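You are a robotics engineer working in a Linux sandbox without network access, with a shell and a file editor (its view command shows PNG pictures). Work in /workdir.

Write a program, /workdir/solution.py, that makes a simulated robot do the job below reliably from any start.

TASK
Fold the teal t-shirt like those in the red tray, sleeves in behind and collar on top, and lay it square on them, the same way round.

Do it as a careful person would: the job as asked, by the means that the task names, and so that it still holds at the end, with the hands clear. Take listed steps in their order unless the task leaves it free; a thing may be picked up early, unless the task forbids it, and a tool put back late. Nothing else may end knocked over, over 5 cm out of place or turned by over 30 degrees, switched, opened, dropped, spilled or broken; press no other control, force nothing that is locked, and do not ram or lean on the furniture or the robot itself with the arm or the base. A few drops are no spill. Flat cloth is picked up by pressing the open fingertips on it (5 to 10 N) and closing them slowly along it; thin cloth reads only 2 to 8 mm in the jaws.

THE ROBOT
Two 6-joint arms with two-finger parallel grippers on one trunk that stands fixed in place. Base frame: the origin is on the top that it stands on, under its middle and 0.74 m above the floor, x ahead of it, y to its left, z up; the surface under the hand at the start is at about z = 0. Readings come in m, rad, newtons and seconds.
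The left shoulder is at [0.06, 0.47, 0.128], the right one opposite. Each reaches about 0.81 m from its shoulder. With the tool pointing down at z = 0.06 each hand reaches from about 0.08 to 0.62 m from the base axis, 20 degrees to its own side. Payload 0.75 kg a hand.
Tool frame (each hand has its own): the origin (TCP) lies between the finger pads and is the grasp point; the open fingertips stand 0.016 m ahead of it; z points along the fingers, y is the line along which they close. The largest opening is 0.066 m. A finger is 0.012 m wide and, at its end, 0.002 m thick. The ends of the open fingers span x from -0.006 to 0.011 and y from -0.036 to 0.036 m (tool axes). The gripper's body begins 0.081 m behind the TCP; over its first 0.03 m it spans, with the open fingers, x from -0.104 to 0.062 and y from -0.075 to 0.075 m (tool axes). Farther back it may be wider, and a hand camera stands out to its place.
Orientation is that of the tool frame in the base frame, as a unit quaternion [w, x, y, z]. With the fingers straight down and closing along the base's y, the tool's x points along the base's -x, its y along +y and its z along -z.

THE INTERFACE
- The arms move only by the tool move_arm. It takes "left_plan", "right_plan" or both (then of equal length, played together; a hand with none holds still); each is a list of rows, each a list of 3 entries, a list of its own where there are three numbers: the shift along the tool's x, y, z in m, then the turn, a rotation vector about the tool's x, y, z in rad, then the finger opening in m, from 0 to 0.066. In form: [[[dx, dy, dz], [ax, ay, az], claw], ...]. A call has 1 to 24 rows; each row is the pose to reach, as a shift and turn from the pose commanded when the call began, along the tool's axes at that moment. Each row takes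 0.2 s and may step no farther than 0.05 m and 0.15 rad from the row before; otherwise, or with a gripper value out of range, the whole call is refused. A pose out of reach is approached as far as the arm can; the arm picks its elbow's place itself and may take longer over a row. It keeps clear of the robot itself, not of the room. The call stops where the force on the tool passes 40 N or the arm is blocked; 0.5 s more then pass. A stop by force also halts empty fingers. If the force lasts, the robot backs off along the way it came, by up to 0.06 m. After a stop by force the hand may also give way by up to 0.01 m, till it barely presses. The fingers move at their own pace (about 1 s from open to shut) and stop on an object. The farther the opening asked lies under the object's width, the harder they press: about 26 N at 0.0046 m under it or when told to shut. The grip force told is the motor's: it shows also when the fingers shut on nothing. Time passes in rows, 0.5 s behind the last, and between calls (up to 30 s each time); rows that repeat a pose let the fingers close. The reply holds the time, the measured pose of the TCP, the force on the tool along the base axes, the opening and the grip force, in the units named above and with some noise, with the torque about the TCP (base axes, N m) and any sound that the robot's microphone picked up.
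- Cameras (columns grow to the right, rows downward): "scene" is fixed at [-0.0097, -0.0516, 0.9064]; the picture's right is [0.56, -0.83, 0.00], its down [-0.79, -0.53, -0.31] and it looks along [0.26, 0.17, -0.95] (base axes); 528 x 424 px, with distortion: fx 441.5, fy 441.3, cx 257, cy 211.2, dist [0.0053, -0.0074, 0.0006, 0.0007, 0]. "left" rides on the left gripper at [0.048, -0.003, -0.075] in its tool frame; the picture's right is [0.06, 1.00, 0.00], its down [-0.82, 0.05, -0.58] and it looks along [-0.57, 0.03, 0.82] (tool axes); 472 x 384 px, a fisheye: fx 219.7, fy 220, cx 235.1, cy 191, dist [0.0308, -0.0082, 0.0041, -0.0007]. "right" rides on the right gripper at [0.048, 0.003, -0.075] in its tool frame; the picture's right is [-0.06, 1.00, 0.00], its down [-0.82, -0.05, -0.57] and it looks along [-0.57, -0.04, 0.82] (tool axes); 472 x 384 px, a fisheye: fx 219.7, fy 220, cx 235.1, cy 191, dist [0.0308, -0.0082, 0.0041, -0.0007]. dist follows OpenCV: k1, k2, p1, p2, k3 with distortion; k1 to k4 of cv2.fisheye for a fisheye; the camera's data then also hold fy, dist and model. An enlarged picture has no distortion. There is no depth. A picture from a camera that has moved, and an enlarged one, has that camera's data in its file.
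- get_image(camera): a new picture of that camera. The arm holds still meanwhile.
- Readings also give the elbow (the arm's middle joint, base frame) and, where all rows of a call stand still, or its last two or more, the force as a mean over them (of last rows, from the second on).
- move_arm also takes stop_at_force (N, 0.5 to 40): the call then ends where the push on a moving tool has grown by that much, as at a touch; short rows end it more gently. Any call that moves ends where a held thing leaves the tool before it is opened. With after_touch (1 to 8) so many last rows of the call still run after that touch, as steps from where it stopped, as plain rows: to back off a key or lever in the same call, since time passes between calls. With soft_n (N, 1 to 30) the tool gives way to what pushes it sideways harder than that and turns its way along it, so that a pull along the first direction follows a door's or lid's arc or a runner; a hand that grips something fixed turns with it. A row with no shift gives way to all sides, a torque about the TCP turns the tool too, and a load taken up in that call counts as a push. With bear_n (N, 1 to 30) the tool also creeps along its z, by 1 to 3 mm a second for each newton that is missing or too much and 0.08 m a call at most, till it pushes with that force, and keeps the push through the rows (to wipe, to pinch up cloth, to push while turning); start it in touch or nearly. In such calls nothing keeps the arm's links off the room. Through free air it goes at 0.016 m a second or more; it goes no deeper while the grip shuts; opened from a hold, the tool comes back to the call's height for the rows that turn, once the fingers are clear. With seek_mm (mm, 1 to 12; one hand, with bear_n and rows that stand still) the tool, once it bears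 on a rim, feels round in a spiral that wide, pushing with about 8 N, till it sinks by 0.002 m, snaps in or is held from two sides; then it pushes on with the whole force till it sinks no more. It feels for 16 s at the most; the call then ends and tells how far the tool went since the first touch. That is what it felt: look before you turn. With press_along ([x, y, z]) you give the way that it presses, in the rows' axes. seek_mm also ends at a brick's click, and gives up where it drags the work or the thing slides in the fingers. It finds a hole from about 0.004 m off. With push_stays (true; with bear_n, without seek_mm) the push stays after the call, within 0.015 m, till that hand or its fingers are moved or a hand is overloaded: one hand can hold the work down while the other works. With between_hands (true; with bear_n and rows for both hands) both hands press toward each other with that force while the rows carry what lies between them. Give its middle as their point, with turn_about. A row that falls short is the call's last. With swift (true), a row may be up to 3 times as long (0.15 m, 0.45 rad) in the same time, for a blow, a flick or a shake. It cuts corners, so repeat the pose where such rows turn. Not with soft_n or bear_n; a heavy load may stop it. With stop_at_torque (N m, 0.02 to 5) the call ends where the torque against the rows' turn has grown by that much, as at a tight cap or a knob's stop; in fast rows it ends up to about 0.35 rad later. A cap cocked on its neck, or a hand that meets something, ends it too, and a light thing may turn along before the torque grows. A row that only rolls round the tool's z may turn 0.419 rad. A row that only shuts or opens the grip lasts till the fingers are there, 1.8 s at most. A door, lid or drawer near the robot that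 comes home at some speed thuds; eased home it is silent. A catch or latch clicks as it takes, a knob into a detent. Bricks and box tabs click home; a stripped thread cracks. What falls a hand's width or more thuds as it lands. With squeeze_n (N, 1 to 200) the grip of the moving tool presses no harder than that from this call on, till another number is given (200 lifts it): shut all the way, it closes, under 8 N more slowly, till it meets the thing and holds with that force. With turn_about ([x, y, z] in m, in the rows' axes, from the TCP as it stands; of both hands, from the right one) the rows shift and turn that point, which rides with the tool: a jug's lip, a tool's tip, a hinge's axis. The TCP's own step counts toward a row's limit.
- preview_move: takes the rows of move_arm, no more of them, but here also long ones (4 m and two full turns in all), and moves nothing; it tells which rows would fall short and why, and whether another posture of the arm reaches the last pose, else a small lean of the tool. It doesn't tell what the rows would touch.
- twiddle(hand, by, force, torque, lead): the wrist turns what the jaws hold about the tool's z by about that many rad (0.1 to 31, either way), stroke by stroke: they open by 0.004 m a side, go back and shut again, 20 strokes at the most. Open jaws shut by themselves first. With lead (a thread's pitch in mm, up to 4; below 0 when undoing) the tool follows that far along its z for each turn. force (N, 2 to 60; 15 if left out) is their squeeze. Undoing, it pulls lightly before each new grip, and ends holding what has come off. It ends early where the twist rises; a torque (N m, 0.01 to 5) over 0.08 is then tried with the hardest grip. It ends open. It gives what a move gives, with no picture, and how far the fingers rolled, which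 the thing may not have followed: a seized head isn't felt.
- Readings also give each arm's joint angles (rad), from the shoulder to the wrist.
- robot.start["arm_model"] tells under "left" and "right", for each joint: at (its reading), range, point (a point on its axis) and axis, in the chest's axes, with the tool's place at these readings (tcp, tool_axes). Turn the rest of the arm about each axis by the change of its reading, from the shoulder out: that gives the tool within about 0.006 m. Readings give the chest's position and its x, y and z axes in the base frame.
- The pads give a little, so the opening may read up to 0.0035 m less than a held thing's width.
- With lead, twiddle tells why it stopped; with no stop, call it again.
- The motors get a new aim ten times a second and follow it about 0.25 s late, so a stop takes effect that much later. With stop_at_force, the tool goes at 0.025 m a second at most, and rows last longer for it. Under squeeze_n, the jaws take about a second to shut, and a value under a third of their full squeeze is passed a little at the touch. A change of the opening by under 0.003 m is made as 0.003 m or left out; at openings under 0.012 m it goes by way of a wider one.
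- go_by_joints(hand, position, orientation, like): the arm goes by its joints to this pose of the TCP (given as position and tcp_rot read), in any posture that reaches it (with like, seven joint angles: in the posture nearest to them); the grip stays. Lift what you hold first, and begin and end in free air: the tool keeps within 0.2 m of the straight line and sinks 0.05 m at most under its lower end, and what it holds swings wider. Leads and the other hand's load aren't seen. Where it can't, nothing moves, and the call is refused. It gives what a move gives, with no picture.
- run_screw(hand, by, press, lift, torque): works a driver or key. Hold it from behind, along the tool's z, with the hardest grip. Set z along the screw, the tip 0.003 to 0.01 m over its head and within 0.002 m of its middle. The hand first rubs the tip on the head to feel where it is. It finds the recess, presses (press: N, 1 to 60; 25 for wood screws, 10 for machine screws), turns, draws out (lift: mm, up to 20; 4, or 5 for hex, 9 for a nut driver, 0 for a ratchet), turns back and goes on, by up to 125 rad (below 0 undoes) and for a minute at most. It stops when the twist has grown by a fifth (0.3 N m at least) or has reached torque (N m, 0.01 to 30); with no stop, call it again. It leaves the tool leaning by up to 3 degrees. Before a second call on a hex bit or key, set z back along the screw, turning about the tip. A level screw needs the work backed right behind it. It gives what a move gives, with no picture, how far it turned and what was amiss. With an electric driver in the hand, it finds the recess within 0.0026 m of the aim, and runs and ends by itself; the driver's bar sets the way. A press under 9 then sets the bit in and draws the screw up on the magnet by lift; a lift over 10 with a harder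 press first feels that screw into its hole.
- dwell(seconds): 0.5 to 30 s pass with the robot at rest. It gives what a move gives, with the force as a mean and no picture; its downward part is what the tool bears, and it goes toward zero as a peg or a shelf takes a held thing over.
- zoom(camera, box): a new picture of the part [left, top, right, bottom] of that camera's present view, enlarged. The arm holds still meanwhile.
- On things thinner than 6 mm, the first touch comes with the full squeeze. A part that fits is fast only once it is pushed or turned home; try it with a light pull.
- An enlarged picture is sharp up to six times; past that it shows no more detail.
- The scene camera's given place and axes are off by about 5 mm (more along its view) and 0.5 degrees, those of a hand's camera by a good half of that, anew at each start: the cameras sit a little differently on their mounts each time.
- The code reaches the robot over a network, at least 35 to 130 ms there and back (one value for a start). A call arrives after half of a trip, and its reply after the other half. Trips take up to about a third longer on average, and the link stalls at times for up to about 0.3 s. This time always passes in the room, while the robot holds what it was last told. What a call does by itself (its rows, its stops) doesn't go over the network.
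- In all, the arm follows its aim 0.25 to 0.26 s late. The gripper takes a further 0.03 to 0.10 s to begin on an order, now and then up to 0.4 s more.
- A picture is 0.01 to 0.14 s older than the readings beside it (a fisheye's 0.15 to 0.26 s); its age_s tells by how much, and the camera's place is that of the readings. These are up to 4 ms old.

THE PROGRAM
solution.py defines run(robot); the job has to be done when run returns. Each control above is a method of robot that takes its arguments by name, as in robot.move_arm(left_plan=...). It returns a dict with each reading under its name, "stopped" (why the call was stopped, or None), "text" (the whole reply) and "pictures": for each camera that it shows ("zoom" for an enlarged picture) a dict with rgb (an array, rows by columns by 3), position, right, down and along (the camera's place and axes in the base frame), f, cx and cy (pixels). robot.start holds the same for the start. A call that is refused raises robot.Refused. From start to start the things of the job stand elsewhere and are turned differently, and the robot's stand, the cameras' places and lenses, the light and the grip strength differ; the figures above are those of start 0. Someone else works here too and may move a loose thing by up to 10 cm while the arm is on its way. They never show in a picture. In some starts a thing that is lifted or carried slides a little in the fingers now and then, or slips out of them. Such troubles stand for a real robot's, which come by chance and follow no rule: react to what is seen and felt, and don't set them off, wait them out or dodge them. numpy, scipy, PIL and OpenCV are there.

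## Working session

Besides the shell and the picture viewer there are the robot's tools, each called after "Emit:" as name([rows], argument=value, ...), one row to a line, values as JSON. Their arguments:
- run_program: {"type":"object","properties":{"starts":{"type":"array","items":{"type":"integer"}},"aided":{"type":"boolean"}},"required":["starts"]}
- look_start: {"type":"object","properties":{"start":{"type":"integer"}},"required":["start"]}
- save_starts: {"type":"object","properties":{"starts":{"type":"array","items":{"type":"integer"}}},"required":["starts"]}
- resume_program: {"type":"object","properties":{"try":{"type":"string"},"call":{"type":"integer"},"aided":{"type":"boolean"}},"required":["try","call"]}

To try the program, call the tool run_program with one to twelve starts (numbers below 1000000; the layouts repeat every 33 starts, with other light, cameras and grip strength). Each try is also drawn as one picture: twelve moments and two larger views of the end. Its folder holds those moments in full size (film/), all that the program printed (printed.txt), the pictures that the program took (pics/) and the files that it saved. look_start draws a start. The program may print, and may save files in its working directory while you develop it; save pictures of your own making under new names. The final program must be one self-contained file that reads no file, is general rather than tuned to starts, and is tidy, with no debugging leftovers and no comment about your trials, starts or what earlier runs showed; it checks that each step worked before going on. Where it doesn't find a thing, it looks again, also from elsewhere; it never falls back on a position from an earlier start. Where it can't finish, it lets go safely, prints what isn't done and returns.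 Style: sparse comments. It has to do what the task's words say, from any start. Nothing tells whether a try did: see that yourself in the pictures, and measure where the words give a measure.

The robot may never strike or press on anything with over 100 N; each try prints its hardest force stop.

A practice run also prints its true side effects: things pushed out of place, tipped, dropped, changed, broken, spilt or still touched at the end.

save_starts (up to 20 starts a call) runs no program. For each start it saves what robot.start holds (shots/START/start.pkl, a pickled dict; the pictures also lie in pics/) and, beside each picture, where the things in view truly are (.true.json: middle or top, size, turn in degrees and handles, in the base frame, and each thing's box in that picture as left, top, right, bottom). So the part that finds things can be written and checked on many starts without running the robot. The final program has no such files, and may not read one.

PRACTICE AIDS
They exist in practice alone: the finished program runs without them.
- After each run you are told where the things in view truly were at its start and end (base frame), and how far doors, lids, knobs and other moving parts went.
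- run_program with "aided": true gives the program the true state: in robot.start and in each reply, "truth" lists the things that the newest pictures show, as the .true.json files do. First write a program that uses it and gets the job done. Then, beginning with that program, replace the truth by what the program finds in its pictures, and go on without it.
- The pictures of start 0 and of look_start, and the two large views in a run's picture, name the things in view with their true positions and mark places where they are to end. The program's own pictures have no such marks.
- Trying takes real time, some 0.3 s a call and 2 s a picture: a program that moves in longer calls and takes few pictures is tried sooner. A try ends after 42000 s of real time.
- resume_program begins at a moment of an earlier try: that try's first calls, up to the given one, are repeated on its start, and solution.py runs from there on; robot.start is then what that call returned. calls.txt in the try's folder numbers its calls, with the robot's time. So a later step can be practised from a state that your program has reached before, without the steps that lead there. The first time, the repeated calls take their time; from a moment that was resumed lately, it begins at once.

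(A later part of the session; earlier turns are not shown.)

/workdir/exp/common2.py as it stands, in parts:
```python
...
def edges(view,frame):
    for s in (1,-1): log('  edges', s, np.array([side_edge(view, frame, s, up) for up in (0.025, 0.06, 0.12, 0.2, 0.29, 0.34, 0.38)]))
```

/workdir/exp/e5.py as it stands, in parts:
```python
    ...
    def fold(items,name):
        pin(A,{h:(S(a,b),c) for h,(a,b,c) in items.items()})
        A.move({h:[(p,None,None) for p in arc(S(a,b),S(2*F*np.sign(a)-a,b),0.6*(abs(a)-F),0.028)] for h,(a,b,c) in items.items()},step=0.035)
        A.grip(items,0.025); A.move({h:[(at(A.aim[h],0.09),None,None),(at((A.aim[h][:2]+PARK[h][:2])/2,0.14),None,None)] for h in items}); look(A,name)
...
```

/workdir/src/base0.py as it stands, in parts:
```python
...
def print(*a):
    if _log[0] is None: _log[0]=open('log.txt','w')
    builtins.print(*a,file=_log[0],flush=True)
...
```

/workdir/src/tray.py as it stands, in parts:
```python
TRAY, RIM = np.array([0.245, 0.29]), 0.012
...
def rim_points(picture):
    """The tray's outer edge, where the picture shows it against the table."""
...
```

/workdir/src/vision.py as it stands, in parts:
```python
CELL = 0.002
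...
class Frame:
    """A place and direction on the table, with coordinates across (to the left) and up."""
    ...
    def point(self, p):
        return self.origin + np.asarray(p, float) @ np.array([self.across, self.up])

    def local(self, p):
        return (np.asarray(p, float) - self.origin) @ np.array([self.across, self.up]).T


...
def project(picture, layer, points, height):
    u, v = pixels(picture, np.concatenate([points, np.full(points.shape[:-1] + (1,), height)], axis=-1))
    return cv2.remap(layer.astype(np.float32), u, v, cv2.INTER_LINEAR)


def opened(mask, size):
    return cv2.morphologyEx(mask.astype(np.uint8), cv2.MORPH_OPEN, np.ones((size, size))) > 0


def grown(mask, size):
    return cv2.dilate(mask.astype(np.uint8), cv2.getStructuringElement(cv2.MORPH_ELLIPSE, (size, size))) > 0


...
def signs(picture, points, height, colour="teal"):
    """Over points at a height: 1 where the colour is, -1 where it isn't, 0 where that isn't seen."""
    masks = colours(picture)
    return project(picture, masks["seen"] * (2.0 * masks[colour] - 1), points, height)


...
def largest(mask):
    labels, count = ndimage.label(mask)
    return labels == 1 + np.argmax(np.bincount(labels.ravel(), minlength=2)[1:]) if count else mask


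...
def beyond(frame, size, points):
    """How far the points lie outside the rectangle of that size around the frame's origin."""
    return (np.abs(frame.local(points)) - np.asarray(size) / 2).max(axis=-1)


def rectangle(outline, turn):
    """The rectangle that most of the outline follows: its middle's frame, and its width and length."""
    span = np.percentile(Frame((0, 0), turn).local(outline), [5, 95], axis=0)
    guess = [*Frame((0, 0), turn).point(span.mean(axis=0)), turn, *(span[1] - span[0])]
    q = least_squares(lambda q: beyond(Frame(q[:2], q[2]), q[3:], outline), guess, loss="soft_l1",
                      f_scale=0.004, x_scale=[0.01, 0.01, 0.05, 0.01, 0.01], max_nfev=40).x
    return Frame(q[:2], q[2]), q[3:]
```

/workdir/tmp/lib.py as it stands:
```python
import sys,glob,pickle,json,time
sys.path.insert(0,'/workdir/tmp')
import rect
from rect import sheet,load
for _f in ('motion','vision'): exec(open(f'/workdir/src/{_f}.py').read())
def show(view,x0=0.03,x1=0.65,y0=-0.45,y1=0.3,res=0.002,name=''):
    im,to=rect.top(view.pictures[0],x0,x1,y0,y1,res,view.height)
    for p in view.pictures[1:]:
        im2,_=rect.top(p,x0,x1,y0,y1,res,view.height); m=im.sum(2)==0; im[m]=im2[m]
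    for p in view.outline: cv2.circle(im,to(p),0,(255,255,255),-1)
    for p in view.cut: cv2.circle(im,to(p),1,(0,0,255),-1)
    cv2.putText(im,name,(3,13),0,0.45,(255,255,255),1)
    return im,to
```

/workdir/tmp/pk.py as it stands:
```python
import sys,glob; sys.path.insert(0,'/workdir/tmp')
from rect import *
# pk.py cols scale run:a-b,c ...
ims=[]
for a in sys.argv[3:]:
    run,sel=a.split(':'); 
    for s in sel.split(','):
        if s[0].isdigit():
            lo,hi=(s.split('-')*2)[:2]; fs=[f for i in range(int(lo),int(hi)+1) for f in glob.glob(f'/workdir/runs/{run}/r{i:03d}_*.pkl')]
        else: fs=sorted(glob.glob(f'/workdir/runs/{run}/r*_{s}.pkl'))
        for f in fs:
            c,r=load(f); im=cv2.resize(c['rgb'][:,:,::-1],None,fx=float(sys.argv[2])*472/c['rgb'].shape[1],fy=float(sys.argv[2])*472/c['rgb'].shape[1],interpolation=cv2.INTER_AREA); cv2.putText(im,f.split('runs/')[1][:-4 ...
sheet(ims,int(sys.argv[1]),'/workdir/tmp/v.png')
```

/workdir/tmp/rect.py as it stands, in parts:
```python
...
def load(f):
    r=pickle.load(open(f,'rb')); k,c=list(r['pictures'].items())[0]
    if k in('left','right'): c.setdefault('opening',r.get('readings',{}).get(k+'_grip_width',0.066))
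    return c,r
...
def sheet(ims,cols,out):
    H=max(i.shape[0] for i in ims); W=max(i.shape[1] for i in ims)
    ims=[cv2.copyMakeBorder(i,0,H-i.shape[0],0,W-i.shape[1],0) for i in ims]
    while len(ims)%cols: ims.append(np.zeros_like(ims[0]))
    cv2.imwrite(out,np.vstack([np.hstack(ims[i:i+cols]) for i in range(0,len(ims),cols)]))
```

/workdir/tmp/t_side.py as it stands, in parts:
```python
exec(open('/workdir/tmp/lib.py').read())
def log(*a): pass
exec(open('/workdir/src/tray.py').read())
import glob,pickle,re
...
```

View /workdir/tmp/v.png

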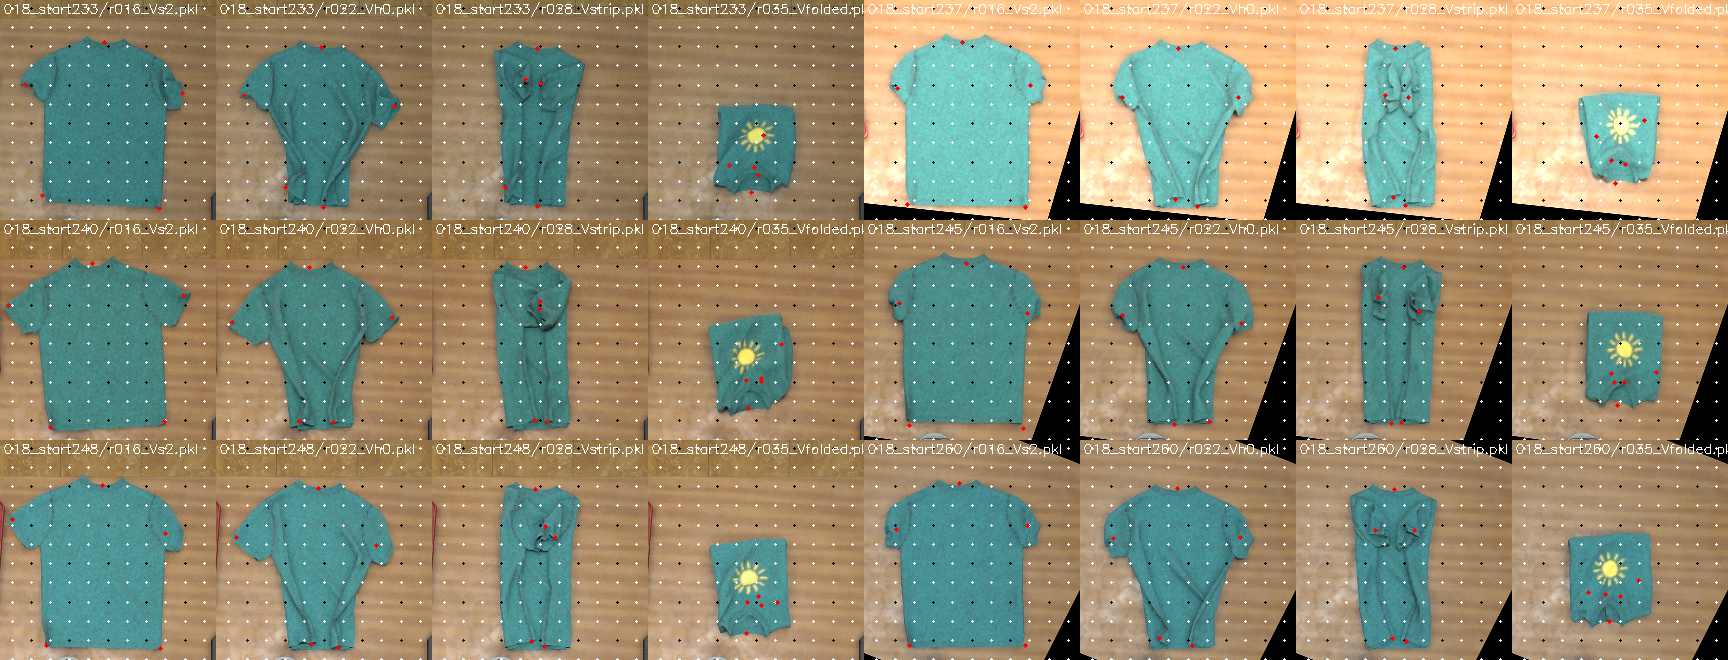

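```bash
cd /workdir && rm -f tmp/v.png && python3 tmp/pk.py 3 1.2 018_start233:Zend 018_start237:Zend 018_start240:Zend 018_start245:Zend 018_start248:Zend 018_start260:Zend; for d in runs/018_*; do echo $d; grep -hE 'INSP|TRAY' $d/log.txt | cut -c1-900; done
```

```text
runs/018_start233
  TRAY err [-2.256 -3.458] 0.5 [0.316, 0.333, 0.007] 80.0
  TRAY err [-1.28   0.532] 0.5 [0.316, 0.333, 0.007] 80.0
  TRAY err [-3.687  5.623] 0.7 [0.366, 0.176, 0.007] 92.0
  TRAY err [-3.593  2.302] 0.6 [0.366, 0.176, 0.007] 92.0
INSPECT [0.001 0.004] 3.1 [0.197 0.209] 0.018 (np.float32(0.01804999), (np.float64(0.016000000000000035), np.float64(0.07800000000000001))) 21 {'name': 'teal t-shirt', 'centre': [0.368, 0.175, 0.059], 'corners': [[0.442, 0.277, 0.046], [0.248, 0.273, 0.056], [0.29, 0.061, 0.054], [0.472, 0.097, 0.06]], 'top_z': 0.085, 'own_corners': [[0.294, 0.148, 0.058], [0.307, 0.233, 0.063], [0.31, 0.165, 0.059], [0.394, 0.161, 0.065]], 'lies_open': 0.3, 'neck': [0.254, 0.159, 0.047]}
runs/018_start237
  TRAY err [-1.223 -5.837] 0.5 [0.367, 0.327, 0.007] 104.0
  TRAY err [-2.956 -5.875] 0.5 [0.367, 0.327, 0.007] 104.0
  TRAY err [-4.987 -3.068] 0.2 [0.365, 0.188, 0.007] 87.0
  TRAY err [-2.014 -4.924] 0.2 [0.365, 0.188, 0.007] 87.0
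INSPECT [ 0.005 -0.   ] 4.5 [0.183 0.21 ] 0.012 (np.float32(0.013750003), (np.float64(-0.024), np.float64(0.11400000000000005))) 11 {'name': 'teal t-shirt', 'centre': [0.372, 0.183, 0.059], 'corners': [[0.464, 0.279, 0.061], [0.236, 0.228, 0.055], [0.258, 0.098, 0.059], [0.457, 0.083, 0.056]], 'top_z': 0.083, 'own_corners': [[0.294, 0.161, 0.057], [0.306, 0.202, 0.058], [0.367, 0.236, 0.07], [0.405, 0.117, 0.06]], 'lies_open': 0.27, 'neck': [0.257, 0.181, 0.036]}
runs/018_start240
  TRAY err [ 1.415 -2.328] -0.3 [0.358, 0.31, 0.007] 93.0
  TRAY err [ 2.038 -2.   ] -0.2 [0.358, 0.31, 0.007] 93.0
  TRAY err [-2.468 -3.081] -0.8 [0.36, 0.192, 0.007] 89.0
  TRAY err [-8.662 -0.399] -0.1 [0.36, 0.192, 0.007] 89.0
INSPECT [-0.019  0.001] -4.5 [0.18  0.224] 0.032 (np.float32(0.032094564), (np.float64(-0.01199999999999999), np.float64(0.09800000000000003))) 73 {'name': 'teal t-shirt', 'centre': [0.364, 0.197, 0.057], 'corners': [[0.261, 0.318, 0.051], [0.271, 0.093, 0.04], [0.454, 0.105, 0.058], [0.467, 0.28, 0.05]], 'top_z': 0.085, 'own_corners': [[0.306, 0.182, 0.053], [0.309, 0.225, 0.054], [0.297, 0.189, 0.06], [0.369, 0.1, 0.045]], 'lies_open': 0.32, 'neck': [0.242, 0.219, 0.041]}
runs/018_start245
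  TRAY err [5.561 7.795] 0.1 [0.384, 0.352, 0.007] 83.0
  TRAY err [5.756 7.918] 0.1 [0.384, 0.352, 0.007] 83.0
  TRAY err [ -0.055 -15.246] -0.3 [0.367, 0.146, 0.007] 89.0
  TRAY err [ -1.541 -14.372] -0.6 [0.356, 0.153, 0.007] 85.0
  TRAY err [-1.204 -6.724] -0.5 [0.356, 0.153, 0.007] 85.0
INSPECT [ 0.022 -0.001] 7.2 [0.19  0.221] 0.032 (np.float32(0.03298974), (np.float64(0.02000000000000004), np.float64(0.07))) 9 {'name': 'teal t-shirt', 'centre': [0.355, 0.127, 0.056], 'corners': [[0.46, 0.218, 0.062], [0.233, 0.222, 0.052], [0.254, 0.027, 0.027], [0.456, 0.039, 0.06]], 'top_z': 0.078, 'own_corners': [[0.298, 0.125, 0.054], [0.297, 0.156, 0.054], [0.318, 0.163, 0.059], [0.329, 0.043, 0.039]], 'lies_open': 0.3, 'neck': [0.235, 0.127, 0.035]}
runs/018_start248
  TRAY err [0.035 0.085] -0.6 [0.321, 0.3, 0.007] 86.0
  TRAY err [ 0.152 -0.45 ] -0.6 [0.321, 0.3, 0.007] 86.0
  TRAY err [-1.594 -1.497] -0.8 [0.356, 0.198, 0.007] 95.0
  TRAY err [-1.777 -1.581] -0.7 [0.356, 0.198, 0.007] 95.0
INSPECT [0.005 0.001] 0.9 [0.193 0.23 ] 0.018 (np.float32(0.030089078), (np.float64(0.008000000000000028), np.float64(0.07))) 0 {'name': 'teal t-shirt', 'centre': [0.361, 0.192, 0.057], 'corners': [[0.45, 0.305, 0.058], [0.231, 0.278, 0.044], [0.268, 0.076, 0.03], [0.472, 0.109, 0.065]], 'top_z': 0.078, 'own_corners': [[0.312, 0.164, 0.055], [0.315, 0.204, 0.054], [0.331, 0.173, 0.058], [0.32, 0.117, 0.056]], 'lies_open': 0.32, 'neck': [0.233, 0.188, 0.039]}
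runs/018_start260
  TRAY err [ 5.404 -2.686] -0.2 [0.378, 0.358, 0.007] 97.0
  TRAY err [ 6.194 -0.177] -0.1 [0.378, 0.358, 0.007] 97.0
  TRAY err [ 5.516 -5.178] -0.0 [0.357, 0.221, 0.007] 93.0
  TRAY err [ 4.011 -3.412] -0.0 [0.357, 0.221, 0.007] 93.0
INSPECT [ 0.013 -0.011] 4.6 [0.192 0.22 ] 0.024 (np.float32(0.014325675), (np.float64(0.02200000000000004), np.float64(0.11400000000000005))) 17 {'name': 'teal t-shirt', 'centre': [0.375, 0.2, 0.054], 'corners': [[0.454, 0.314, 0.068], [0.244, 0.288, 0.061], [0.303, 0.078, 0.021], [0.49, 0.118, 0.046]], 'top_z': 0.077, 'own_corners': [[0.321, 0.162, 0.057], [0.32, 0.209, 0.056], [0.322, 0.255, 0.064], [0.37, 0.128, 0.044]], 'lies_open': 0.32, 'neck': [0.256, 0.181, 0.047]}
```

View /workdir/tmp/v.png

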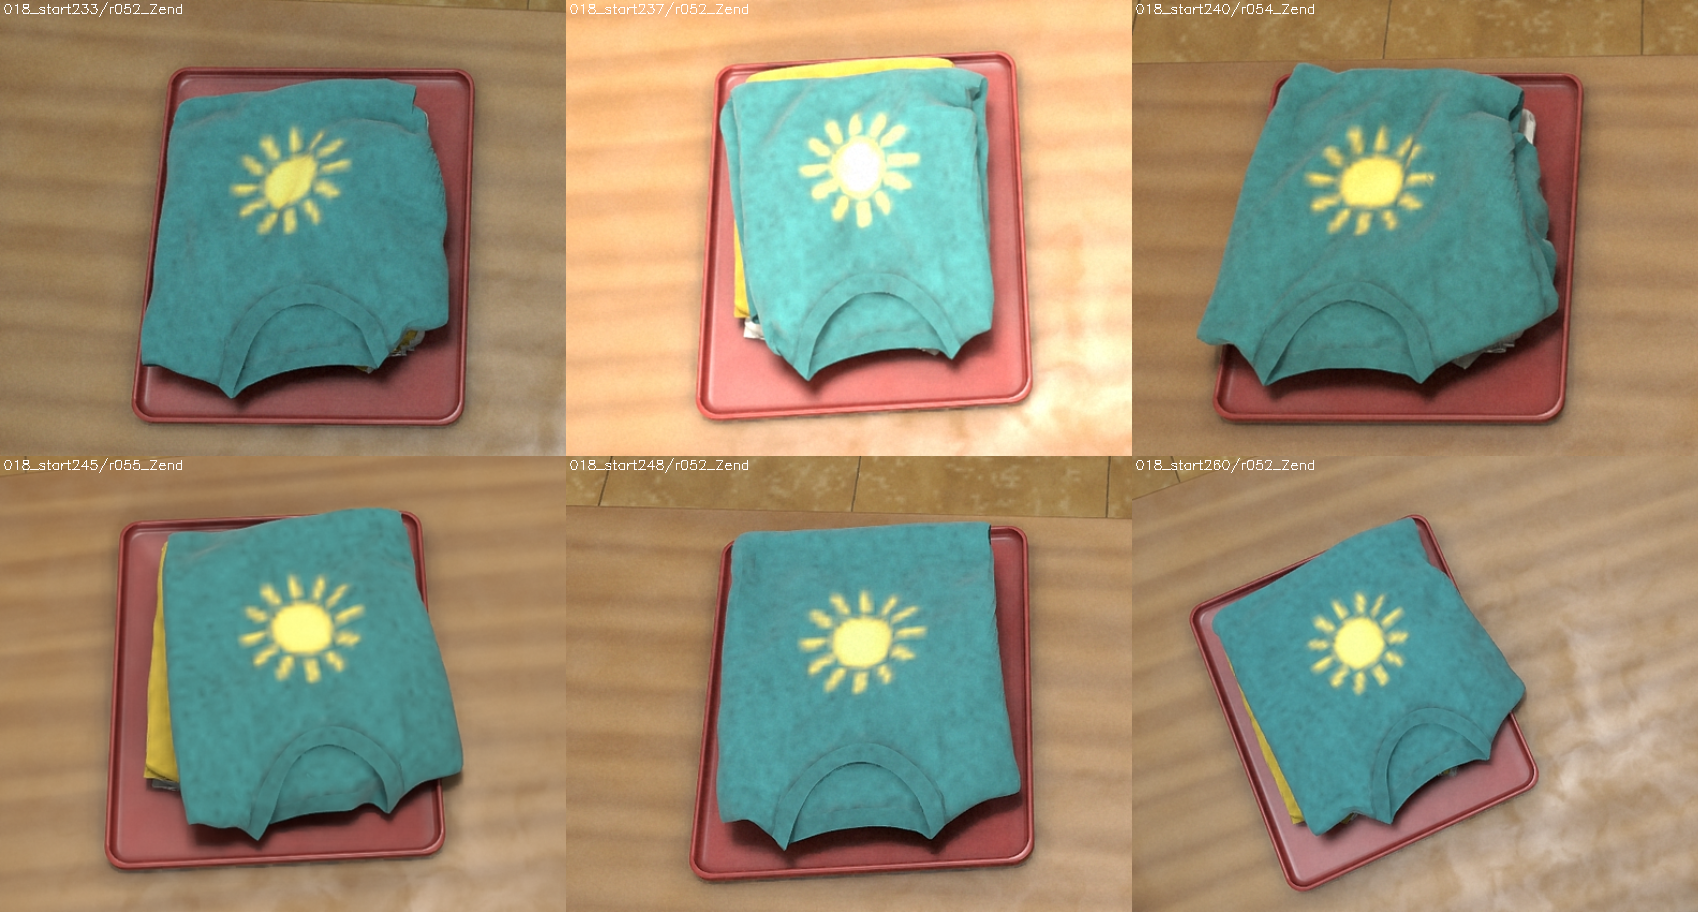

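```bash
cd /workdir
cat tmp/rect.py; cat > tmp/judge.py <<'E'
# final state in the true pile frame, from the zoomed scene picture calibrated on the tray rim
exec(open('/workdir/tmp/lib.py').read()); log=lambda *a:None
exec(open('/workdir/src/tray.py').read())
ims=[]
for run in sys.argv[1].split(','):
  for d in sorted(glob.glob(f'/workdir/runs/{run}'),key=lambda d:(d.split('_')[0],int(d.split('start')[-1]))):
    fs=sorted(glob.glob(d+'/r*_Zend.pkl'))
    for f in (fs if len(sys.argv)>2 else fs[-1:]):
        c,r=load(f); c=dict(c); c.pop('masks',None)
        T=load(sorted(g for g in glob.glob(d+'/r*_end.pkl') if g<f)[-1])[1].get('truth') or r.get('truth')
        tr=[t for t in T if 'tray' in t['name']][0]; te=[t for t in T if 'teal' in t['name']][0]; ye=([t for t in T if 'yellow' in t['name']]+[None])[0]
        fr=Frame(tr['centre'][:2],np.radians(tr['yaw']+90)); rim=rim_points(c)
        q=least_squares(lambda q:beyond(Frame(q[:2],q[2]),TRAY-CELL,rim),[*fr.origin,fr.turn],loss='soft_l1',f_scale=.002,x_scale=[.01,.01,.05]).x; seen=Frame(q[:2],q[2])
        st=np.arange(-.17,.17,.001); P=np.stack(np.meshgrid(st,st),-1)
        im=np.dstack([project(c,c['rgb'][...,k],seen.point(P),.06) for k in (2,1,0)]).astype(np.uint8).copy()
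        m=ndimage.binary_fill_holes(largest(opened(signs(c,seen.point(P),.06)>.05,3))); o=P[m&grown(~m,3)]
        if ye: pile=Frame(fr.local(ye['centre'][:2])[::-1]*[1,1],0); off=fr.local(ye['centre'][:2]); ty=np.radians(ye['yaw']-tr['yaw'])
        else: off=np.array([-.003,.003]); ty=0.02
        R=np.array([[np.cos(ty),-np.sin(ty)],[np.sin(ty),np.cos(ty)]]); L=(o-off)@R.T
        lo,hi=L.min(0),L.max(0); (cx,cy),(w,l),a=cv2.minAreaRect(o.astype(np.float32))
        core,size=rectangle(o[:,::-1],0); out=beyond(core,size,o[:,::-1]).max()
        to=lambda p:tuple(np.round((np.asarray(p)+.17)/.001).astype(int).tolist())
        cv2.polylines(im,[np.array([to(off+np.array(s)*[.0945,.1145]@R) for s in([1,1],[1,-1],[-1,-1],[-1,1])])],True,(255,255,255),1)
        cv2.polylines(im,[np.array([to(core.point(np.array(s)*size/2)[::-1]) for s in([1,1],[1,-1],[-1,-1],[-1,1])])],True,(255,0,0),1)
        im=cv2.resize(im,None,fx=1.25,fy=1.25); cv2.putText(im,d.split('/')[-1],(3,13),0,.45,(255,255,255),1); ims.append(im)
        print(d.split('/')[-1],'edges(mm out) L,R,fold,collar',np.round(1000*np.array([-lo[0]-.0945,hi[0]-.0945,-lo[1]-.1145,hi[1]-.1145])).astype(int),'minrect',np.round(1000*np.sort([w,l])).astype(int),'core',np.round(1000*size).astype(int),'turn',round(np.degrees(core.turn-ty)),'out',round(1000*out),'fill',round(m.sum()*1e-6/(w*l),2),'top',te['top_z'],'centre',np.round(1000*(fr.local(te['centre'][:2])-off)).astype(int),'neck',np.round(1000*(fr.local(te['neck'][:2])-off)).astype(int),'yellow',np.round(1000*off).astype(int))
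sheet(ims,3 if len(ims)<7 else 4,'/workdir/tmp/v.png')
E
rm -f tmp/v.png; python3 tmp/judge.py '018_*'
```

```text
import sys; sys.path.insert(0,'/workdir/src')
from base0 import *
from builtins import print
import glob
def pix(c,P):
    d=np.asarray(P,float)-c['position']; x,y,z=d@c['right'],d@c['down'],d@c['along']
    k=c.get('dist')
    if c.get('model')=='fisheye':
        r=np.hypot(x,y)+1e-12; t=np.arctan2(r,z); s=t*(1+k[0]*t**2+k[1]*t**4+k[2]*t**6+k[3]*t**8)/r; u,v=x*s,y*s
    else:
        u,v=x/z,y/z
        if k is not None:
            r2=u*u+v*v; s=1+k[0]*r2+k[1]*r2*r2; u,v=u*s+2*k[2]*u*v+k[3]*(r2+2*u*u),v*s+k[2]*(r2+2*v*v)+2*k[3]*u*v
    return np.stack([c['cx']+c['f']*u,c['cy']+c.get('fy',c['f'])*v],-1)
def top(c,x0=0.05,x1=0.62,y0=-0.42,y1=0.24,res=0.001,z=0.003):
    X,Y=np.meshgrid(np.arange(x1,x0,-res),np.arange(y1,y0,-res),indexing='ij')
    U=pix(c,np.stack([X,Y,0*X+z],-1)).astype(np.float32)
    return cv2.remap(c['rgb'],U[...,0],U[...,1],cv2.INTER_CUBIC)[:,:,::-1].copy(), lambda p:(int(round((y1-p[1])/res)),int(round((x1-p[0])/res)))
def load(f):
    r=pickle.load(open(f,'rb')); k,c=list(r['pictures'].items())[0]
    if k in('left','right'): c.setdefault('opening',r.get('readings',{}).get(k+'_grip_width',0.066))
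    return c,r
def draw(f,grid=True,**k):
    c,r=load(f); im,to=top(c,**k)
    if grid:
        for x in np.arange(0.,0.7,0.05):
            for y in np.arange(-0.6,0.6,0.05): cv2.circle(im,to((x,y)),1,(255,255,255) if round(x*20)%2 or round(y*20)%2 else (0,0,0),-1)
    for T in r.get('truth') or []:
        if 'teal' in T['name']:
            for p in T['own_corners']+[T['neck']]: cv2.circle(im,to(p),2,(0,0,255),-1)
    cv2.putText(im,f.split('runs/')[-1],(3,13),0,0.45,(255,255,255),1)
    return im
def sheet(ims,cols,out):
    H=max(i.shape[0] for i in ims); W=max(i.shape[1] for i in ims)
    ims=[cv2.copyMakeBorder(i,0,H-i.shape[0],0,W-i.shape[1],0) for i in ims]
    while len(ims)%cols: ims.append(np.zeros_like(ims[0]))
    cv2.imwrite(out,np.vstack([np.hstack(ims[i:i+cols]) for i in range(0,len(ims),cols)]))
018_start233 edges(mm out) L,R,fold,collar [ 7 17 -6 16] minrect [213 239] core [200 216] turn 2 out 16 fill 0.84 top 0.085 centre [ 4 -5] neck [ 16 110] yellow [-3  3]
018_start237 edges(mm out) L,R,fold,collar [  2  11 -26  32] minrect [202 235] core [183 221] turn 1 out 12 fill 0.85 top 0.083 centre [ 9 11] neck [ 17 125] yellow [ -4 -18]
018_start240 edges(mm out) L,R,fold,collar [22 26  3 21] minrect [236 253] core [210 236] turn -3 out 18 fill 0.81 top 0.085 centre [-2 -3] neck [-22 119] yellow [-3 -1]
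018_start245 edges(mm out) L,R,fold,collar [-16  41   1  32] minrect [198 250] core [191 236] turn 9 out 10 fill 0.91 top 0.078 centre [26  3] neck [ 37 122] yellow [ 0 -4]
018_start248 edges(mm out) L,R,fold,collar [-2 23  7 24] minrect [209 261] core [196 247] turn 2 out 12 fill 0.89 top 0.078 centre [10 -7] neck [  2 121] yellow [-3  3]
018_start260 edges(mm out) L,R,fold,collar [-13  49   4  14] minrect [217 240] core [204 225] turn 5 out 13 fill 0.88 top 0.077 centre [ 29 -12] neck [ 41 108] yellow [-7 -5]
```

View /workdir/tmp/v.png

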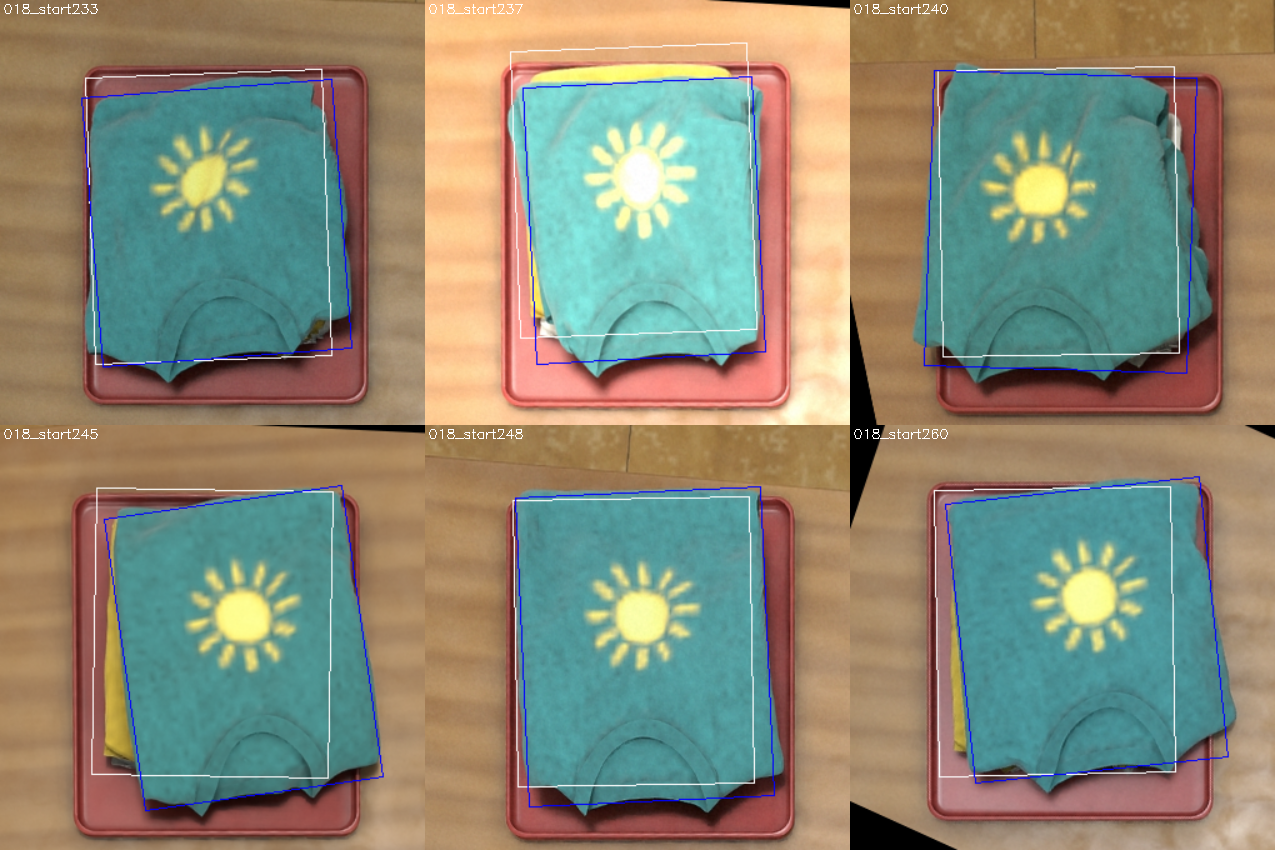

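```bash
cd /workdir && rm -f tmp/v.png; python3 tmp/pk.py 4 0.9 016_start179:air,mid 017_start215:air 018_start245:laid 018_start260:laid; ls runs/018_start245/film; grep -n -A14 '^bundle' runs/018_start245/log.txt | cut -c1-220; tail -32 runs/018_start245/log.txt | grep mv | head -8| cut -c1-220
```

```text
00_0s.png
01_12s.png
02_34s.png
03_54s.png
04_74s.png
05_86s.png
06_115s.png
07_133s.png
08_143s.png
09_160s.png
10_189s.png
11_203s.png
192:bundle [ 0.262 -0.106] -1.973699348054186 0.1898256437742175 0.22853170626639513
193-  mv131 t=181.7 w=2909 n=13  | l [0.372, -0.036, 0.058] e[0, 3, -4] r1 F[-4, 6, 1] g40.3/0 | r [0.368, -0.18, 0.068] e[2, 1, 6] r0 F[1, 0, 1] g39.7/0
194-  pic46 call132 left
195-  aim left [ 0.372 -0.042] [-0.016 -0.01 ] 0.95
196-  pic47 call133 right
197-  aim right [ 0.366 -0.178] [-0.014 -0.01 ] 0.97
198-  mv134 t=183.2 w=2946 n=4  | l [0.359, -0.049, 0.029] e[6, -3, 18] r2 F[1, 0, 13] g40.3/0 | r [0.353, -0.189, 0.021] e[4, 4, 10] r1 F[0, -2, 9] g39.7/0
199-  mv135 t=186.0 w=3034 n=1  | l [0.355, -0.052, 0.028] e[2, -6, 17] r2 F[0, -2, 11] g2.5/33 | r [0.35, -0.186, 0.021] e[2, 7, 10] r1 F[0, 0, 10] g5.3/26
200-  pic48 call136 shut
201-  pic49 call137 shut
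202-  got [-0.    -0.003] [-0.001  0.005]
203-  mv138 t=189.4 w=3121 n=14  | l [0.194, 0.25, 0.141] e[2, -3, -1] r0 F[2, -2, 0] g2.5/16 | r [0.178, 0.114, 0.142] e[-1, -3, 1] r1 F[-1, -7, -2] g5.6/16
204-  mv139 t=191.4 w=3164 n=7  | l [0.378, 0.212, 0.128] e[-3, 2, -3] r0 F[-4, 2, -1] g2.5/16 | r [0.368, 0.073, 0.132] e[1, -2, 0] r0 F[-6, -8, -4] g5.6/16
205-  mv140 t=192.8 w=3196 n=4  | l [0.454, 0.197, 0.086] e[-4, 1, 0] r0 F[-5, 3, 0] g2.8/15 | r [0.444, 0.06, 0.092] e[0, -1, 6] r1 F[2, 1, 3] g5.3/16
206-  laid -0.005949610115766304 [ 0.    -0.095]
  mv131 t=181.7 w=2909 n=13  | l [0.372, -0.036, 0.058] e[0, 3, -4] r1 F[-4, 6, 1] g40.3/0 | r [0.368, -0.18, 0.068] e[2, 1, 6] r0 F[1, 0, 1] g39.7/0
  mv134 t=183.2 w=2946 n=4  | l [0.359, -0.049, 0.029] e[6, -3, 18] r2 F[1, 0, 13] g40.3/0 | r [0.353, -0.189, 0.021] e[4, 4, 10] r1 F[0, -2, 9] g39.7/0
  mv135 t=186.0 w=3034 n=1  | l [0.355, -0.052, 0.028] e[2, -6, 17] r2 F[0, -2, 11] g2.5/33 | r [0.35, -0.186, 0.021] e[2, 7, 10] r1 F[0, 0, 10] g5.3/26
  mv138 t=189.4 w=3121 n=14  | l [0.194, 0.25, 0.141] e[2, -3, -1] r0 F[2, -2, 0] g2.5/16 | r [0.178, 0.114, 0.142] e[-1, -3, 1] r1 F[-1, -7, -2] g5.6/16
  mv139 t=191.4 w=3164 n=7  | l [0.378, 0.212, 0.128] e[-3, 2, -3] r0 F[-4, 2, -1] g2.5/16 | r [0.368, 0.073, 0.132] e[1, -2, 0] r0 F[-6, -8, -4] g5.6/16
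  mv140 t=192.8 w=3196 n=4  | l [0.454, 0.197, 0.086] e[-4, 1, 0] r0 F[-5, 3, 0] g2.8/15 | r [0.444, 0.06, 0.092] e[0, -1, 6] r1 F[2, 1, 3] g5.3/16
  mv143 t=194.1 w=3226 n=1  | l [0.456, 0.197, 0.086] e[-3, 0, 0] r0 F[-5, 3, -1] g29.5/0 | r [0.443, 0.059, 0.087] e[-1, -1, 1] r0 F[-6, -7, -2] g30.4/0
  mv144 t=195.0 w=3245 n=2  | l [0.457, 0.212, 0.111] e[-3, -1, -12] r2 F[0, 0, -3] g29.8/0 | r [0.442, 0.043, 0.108] e[1, 2, -13] r1 F[8, 9, 0] g30.4/0
```

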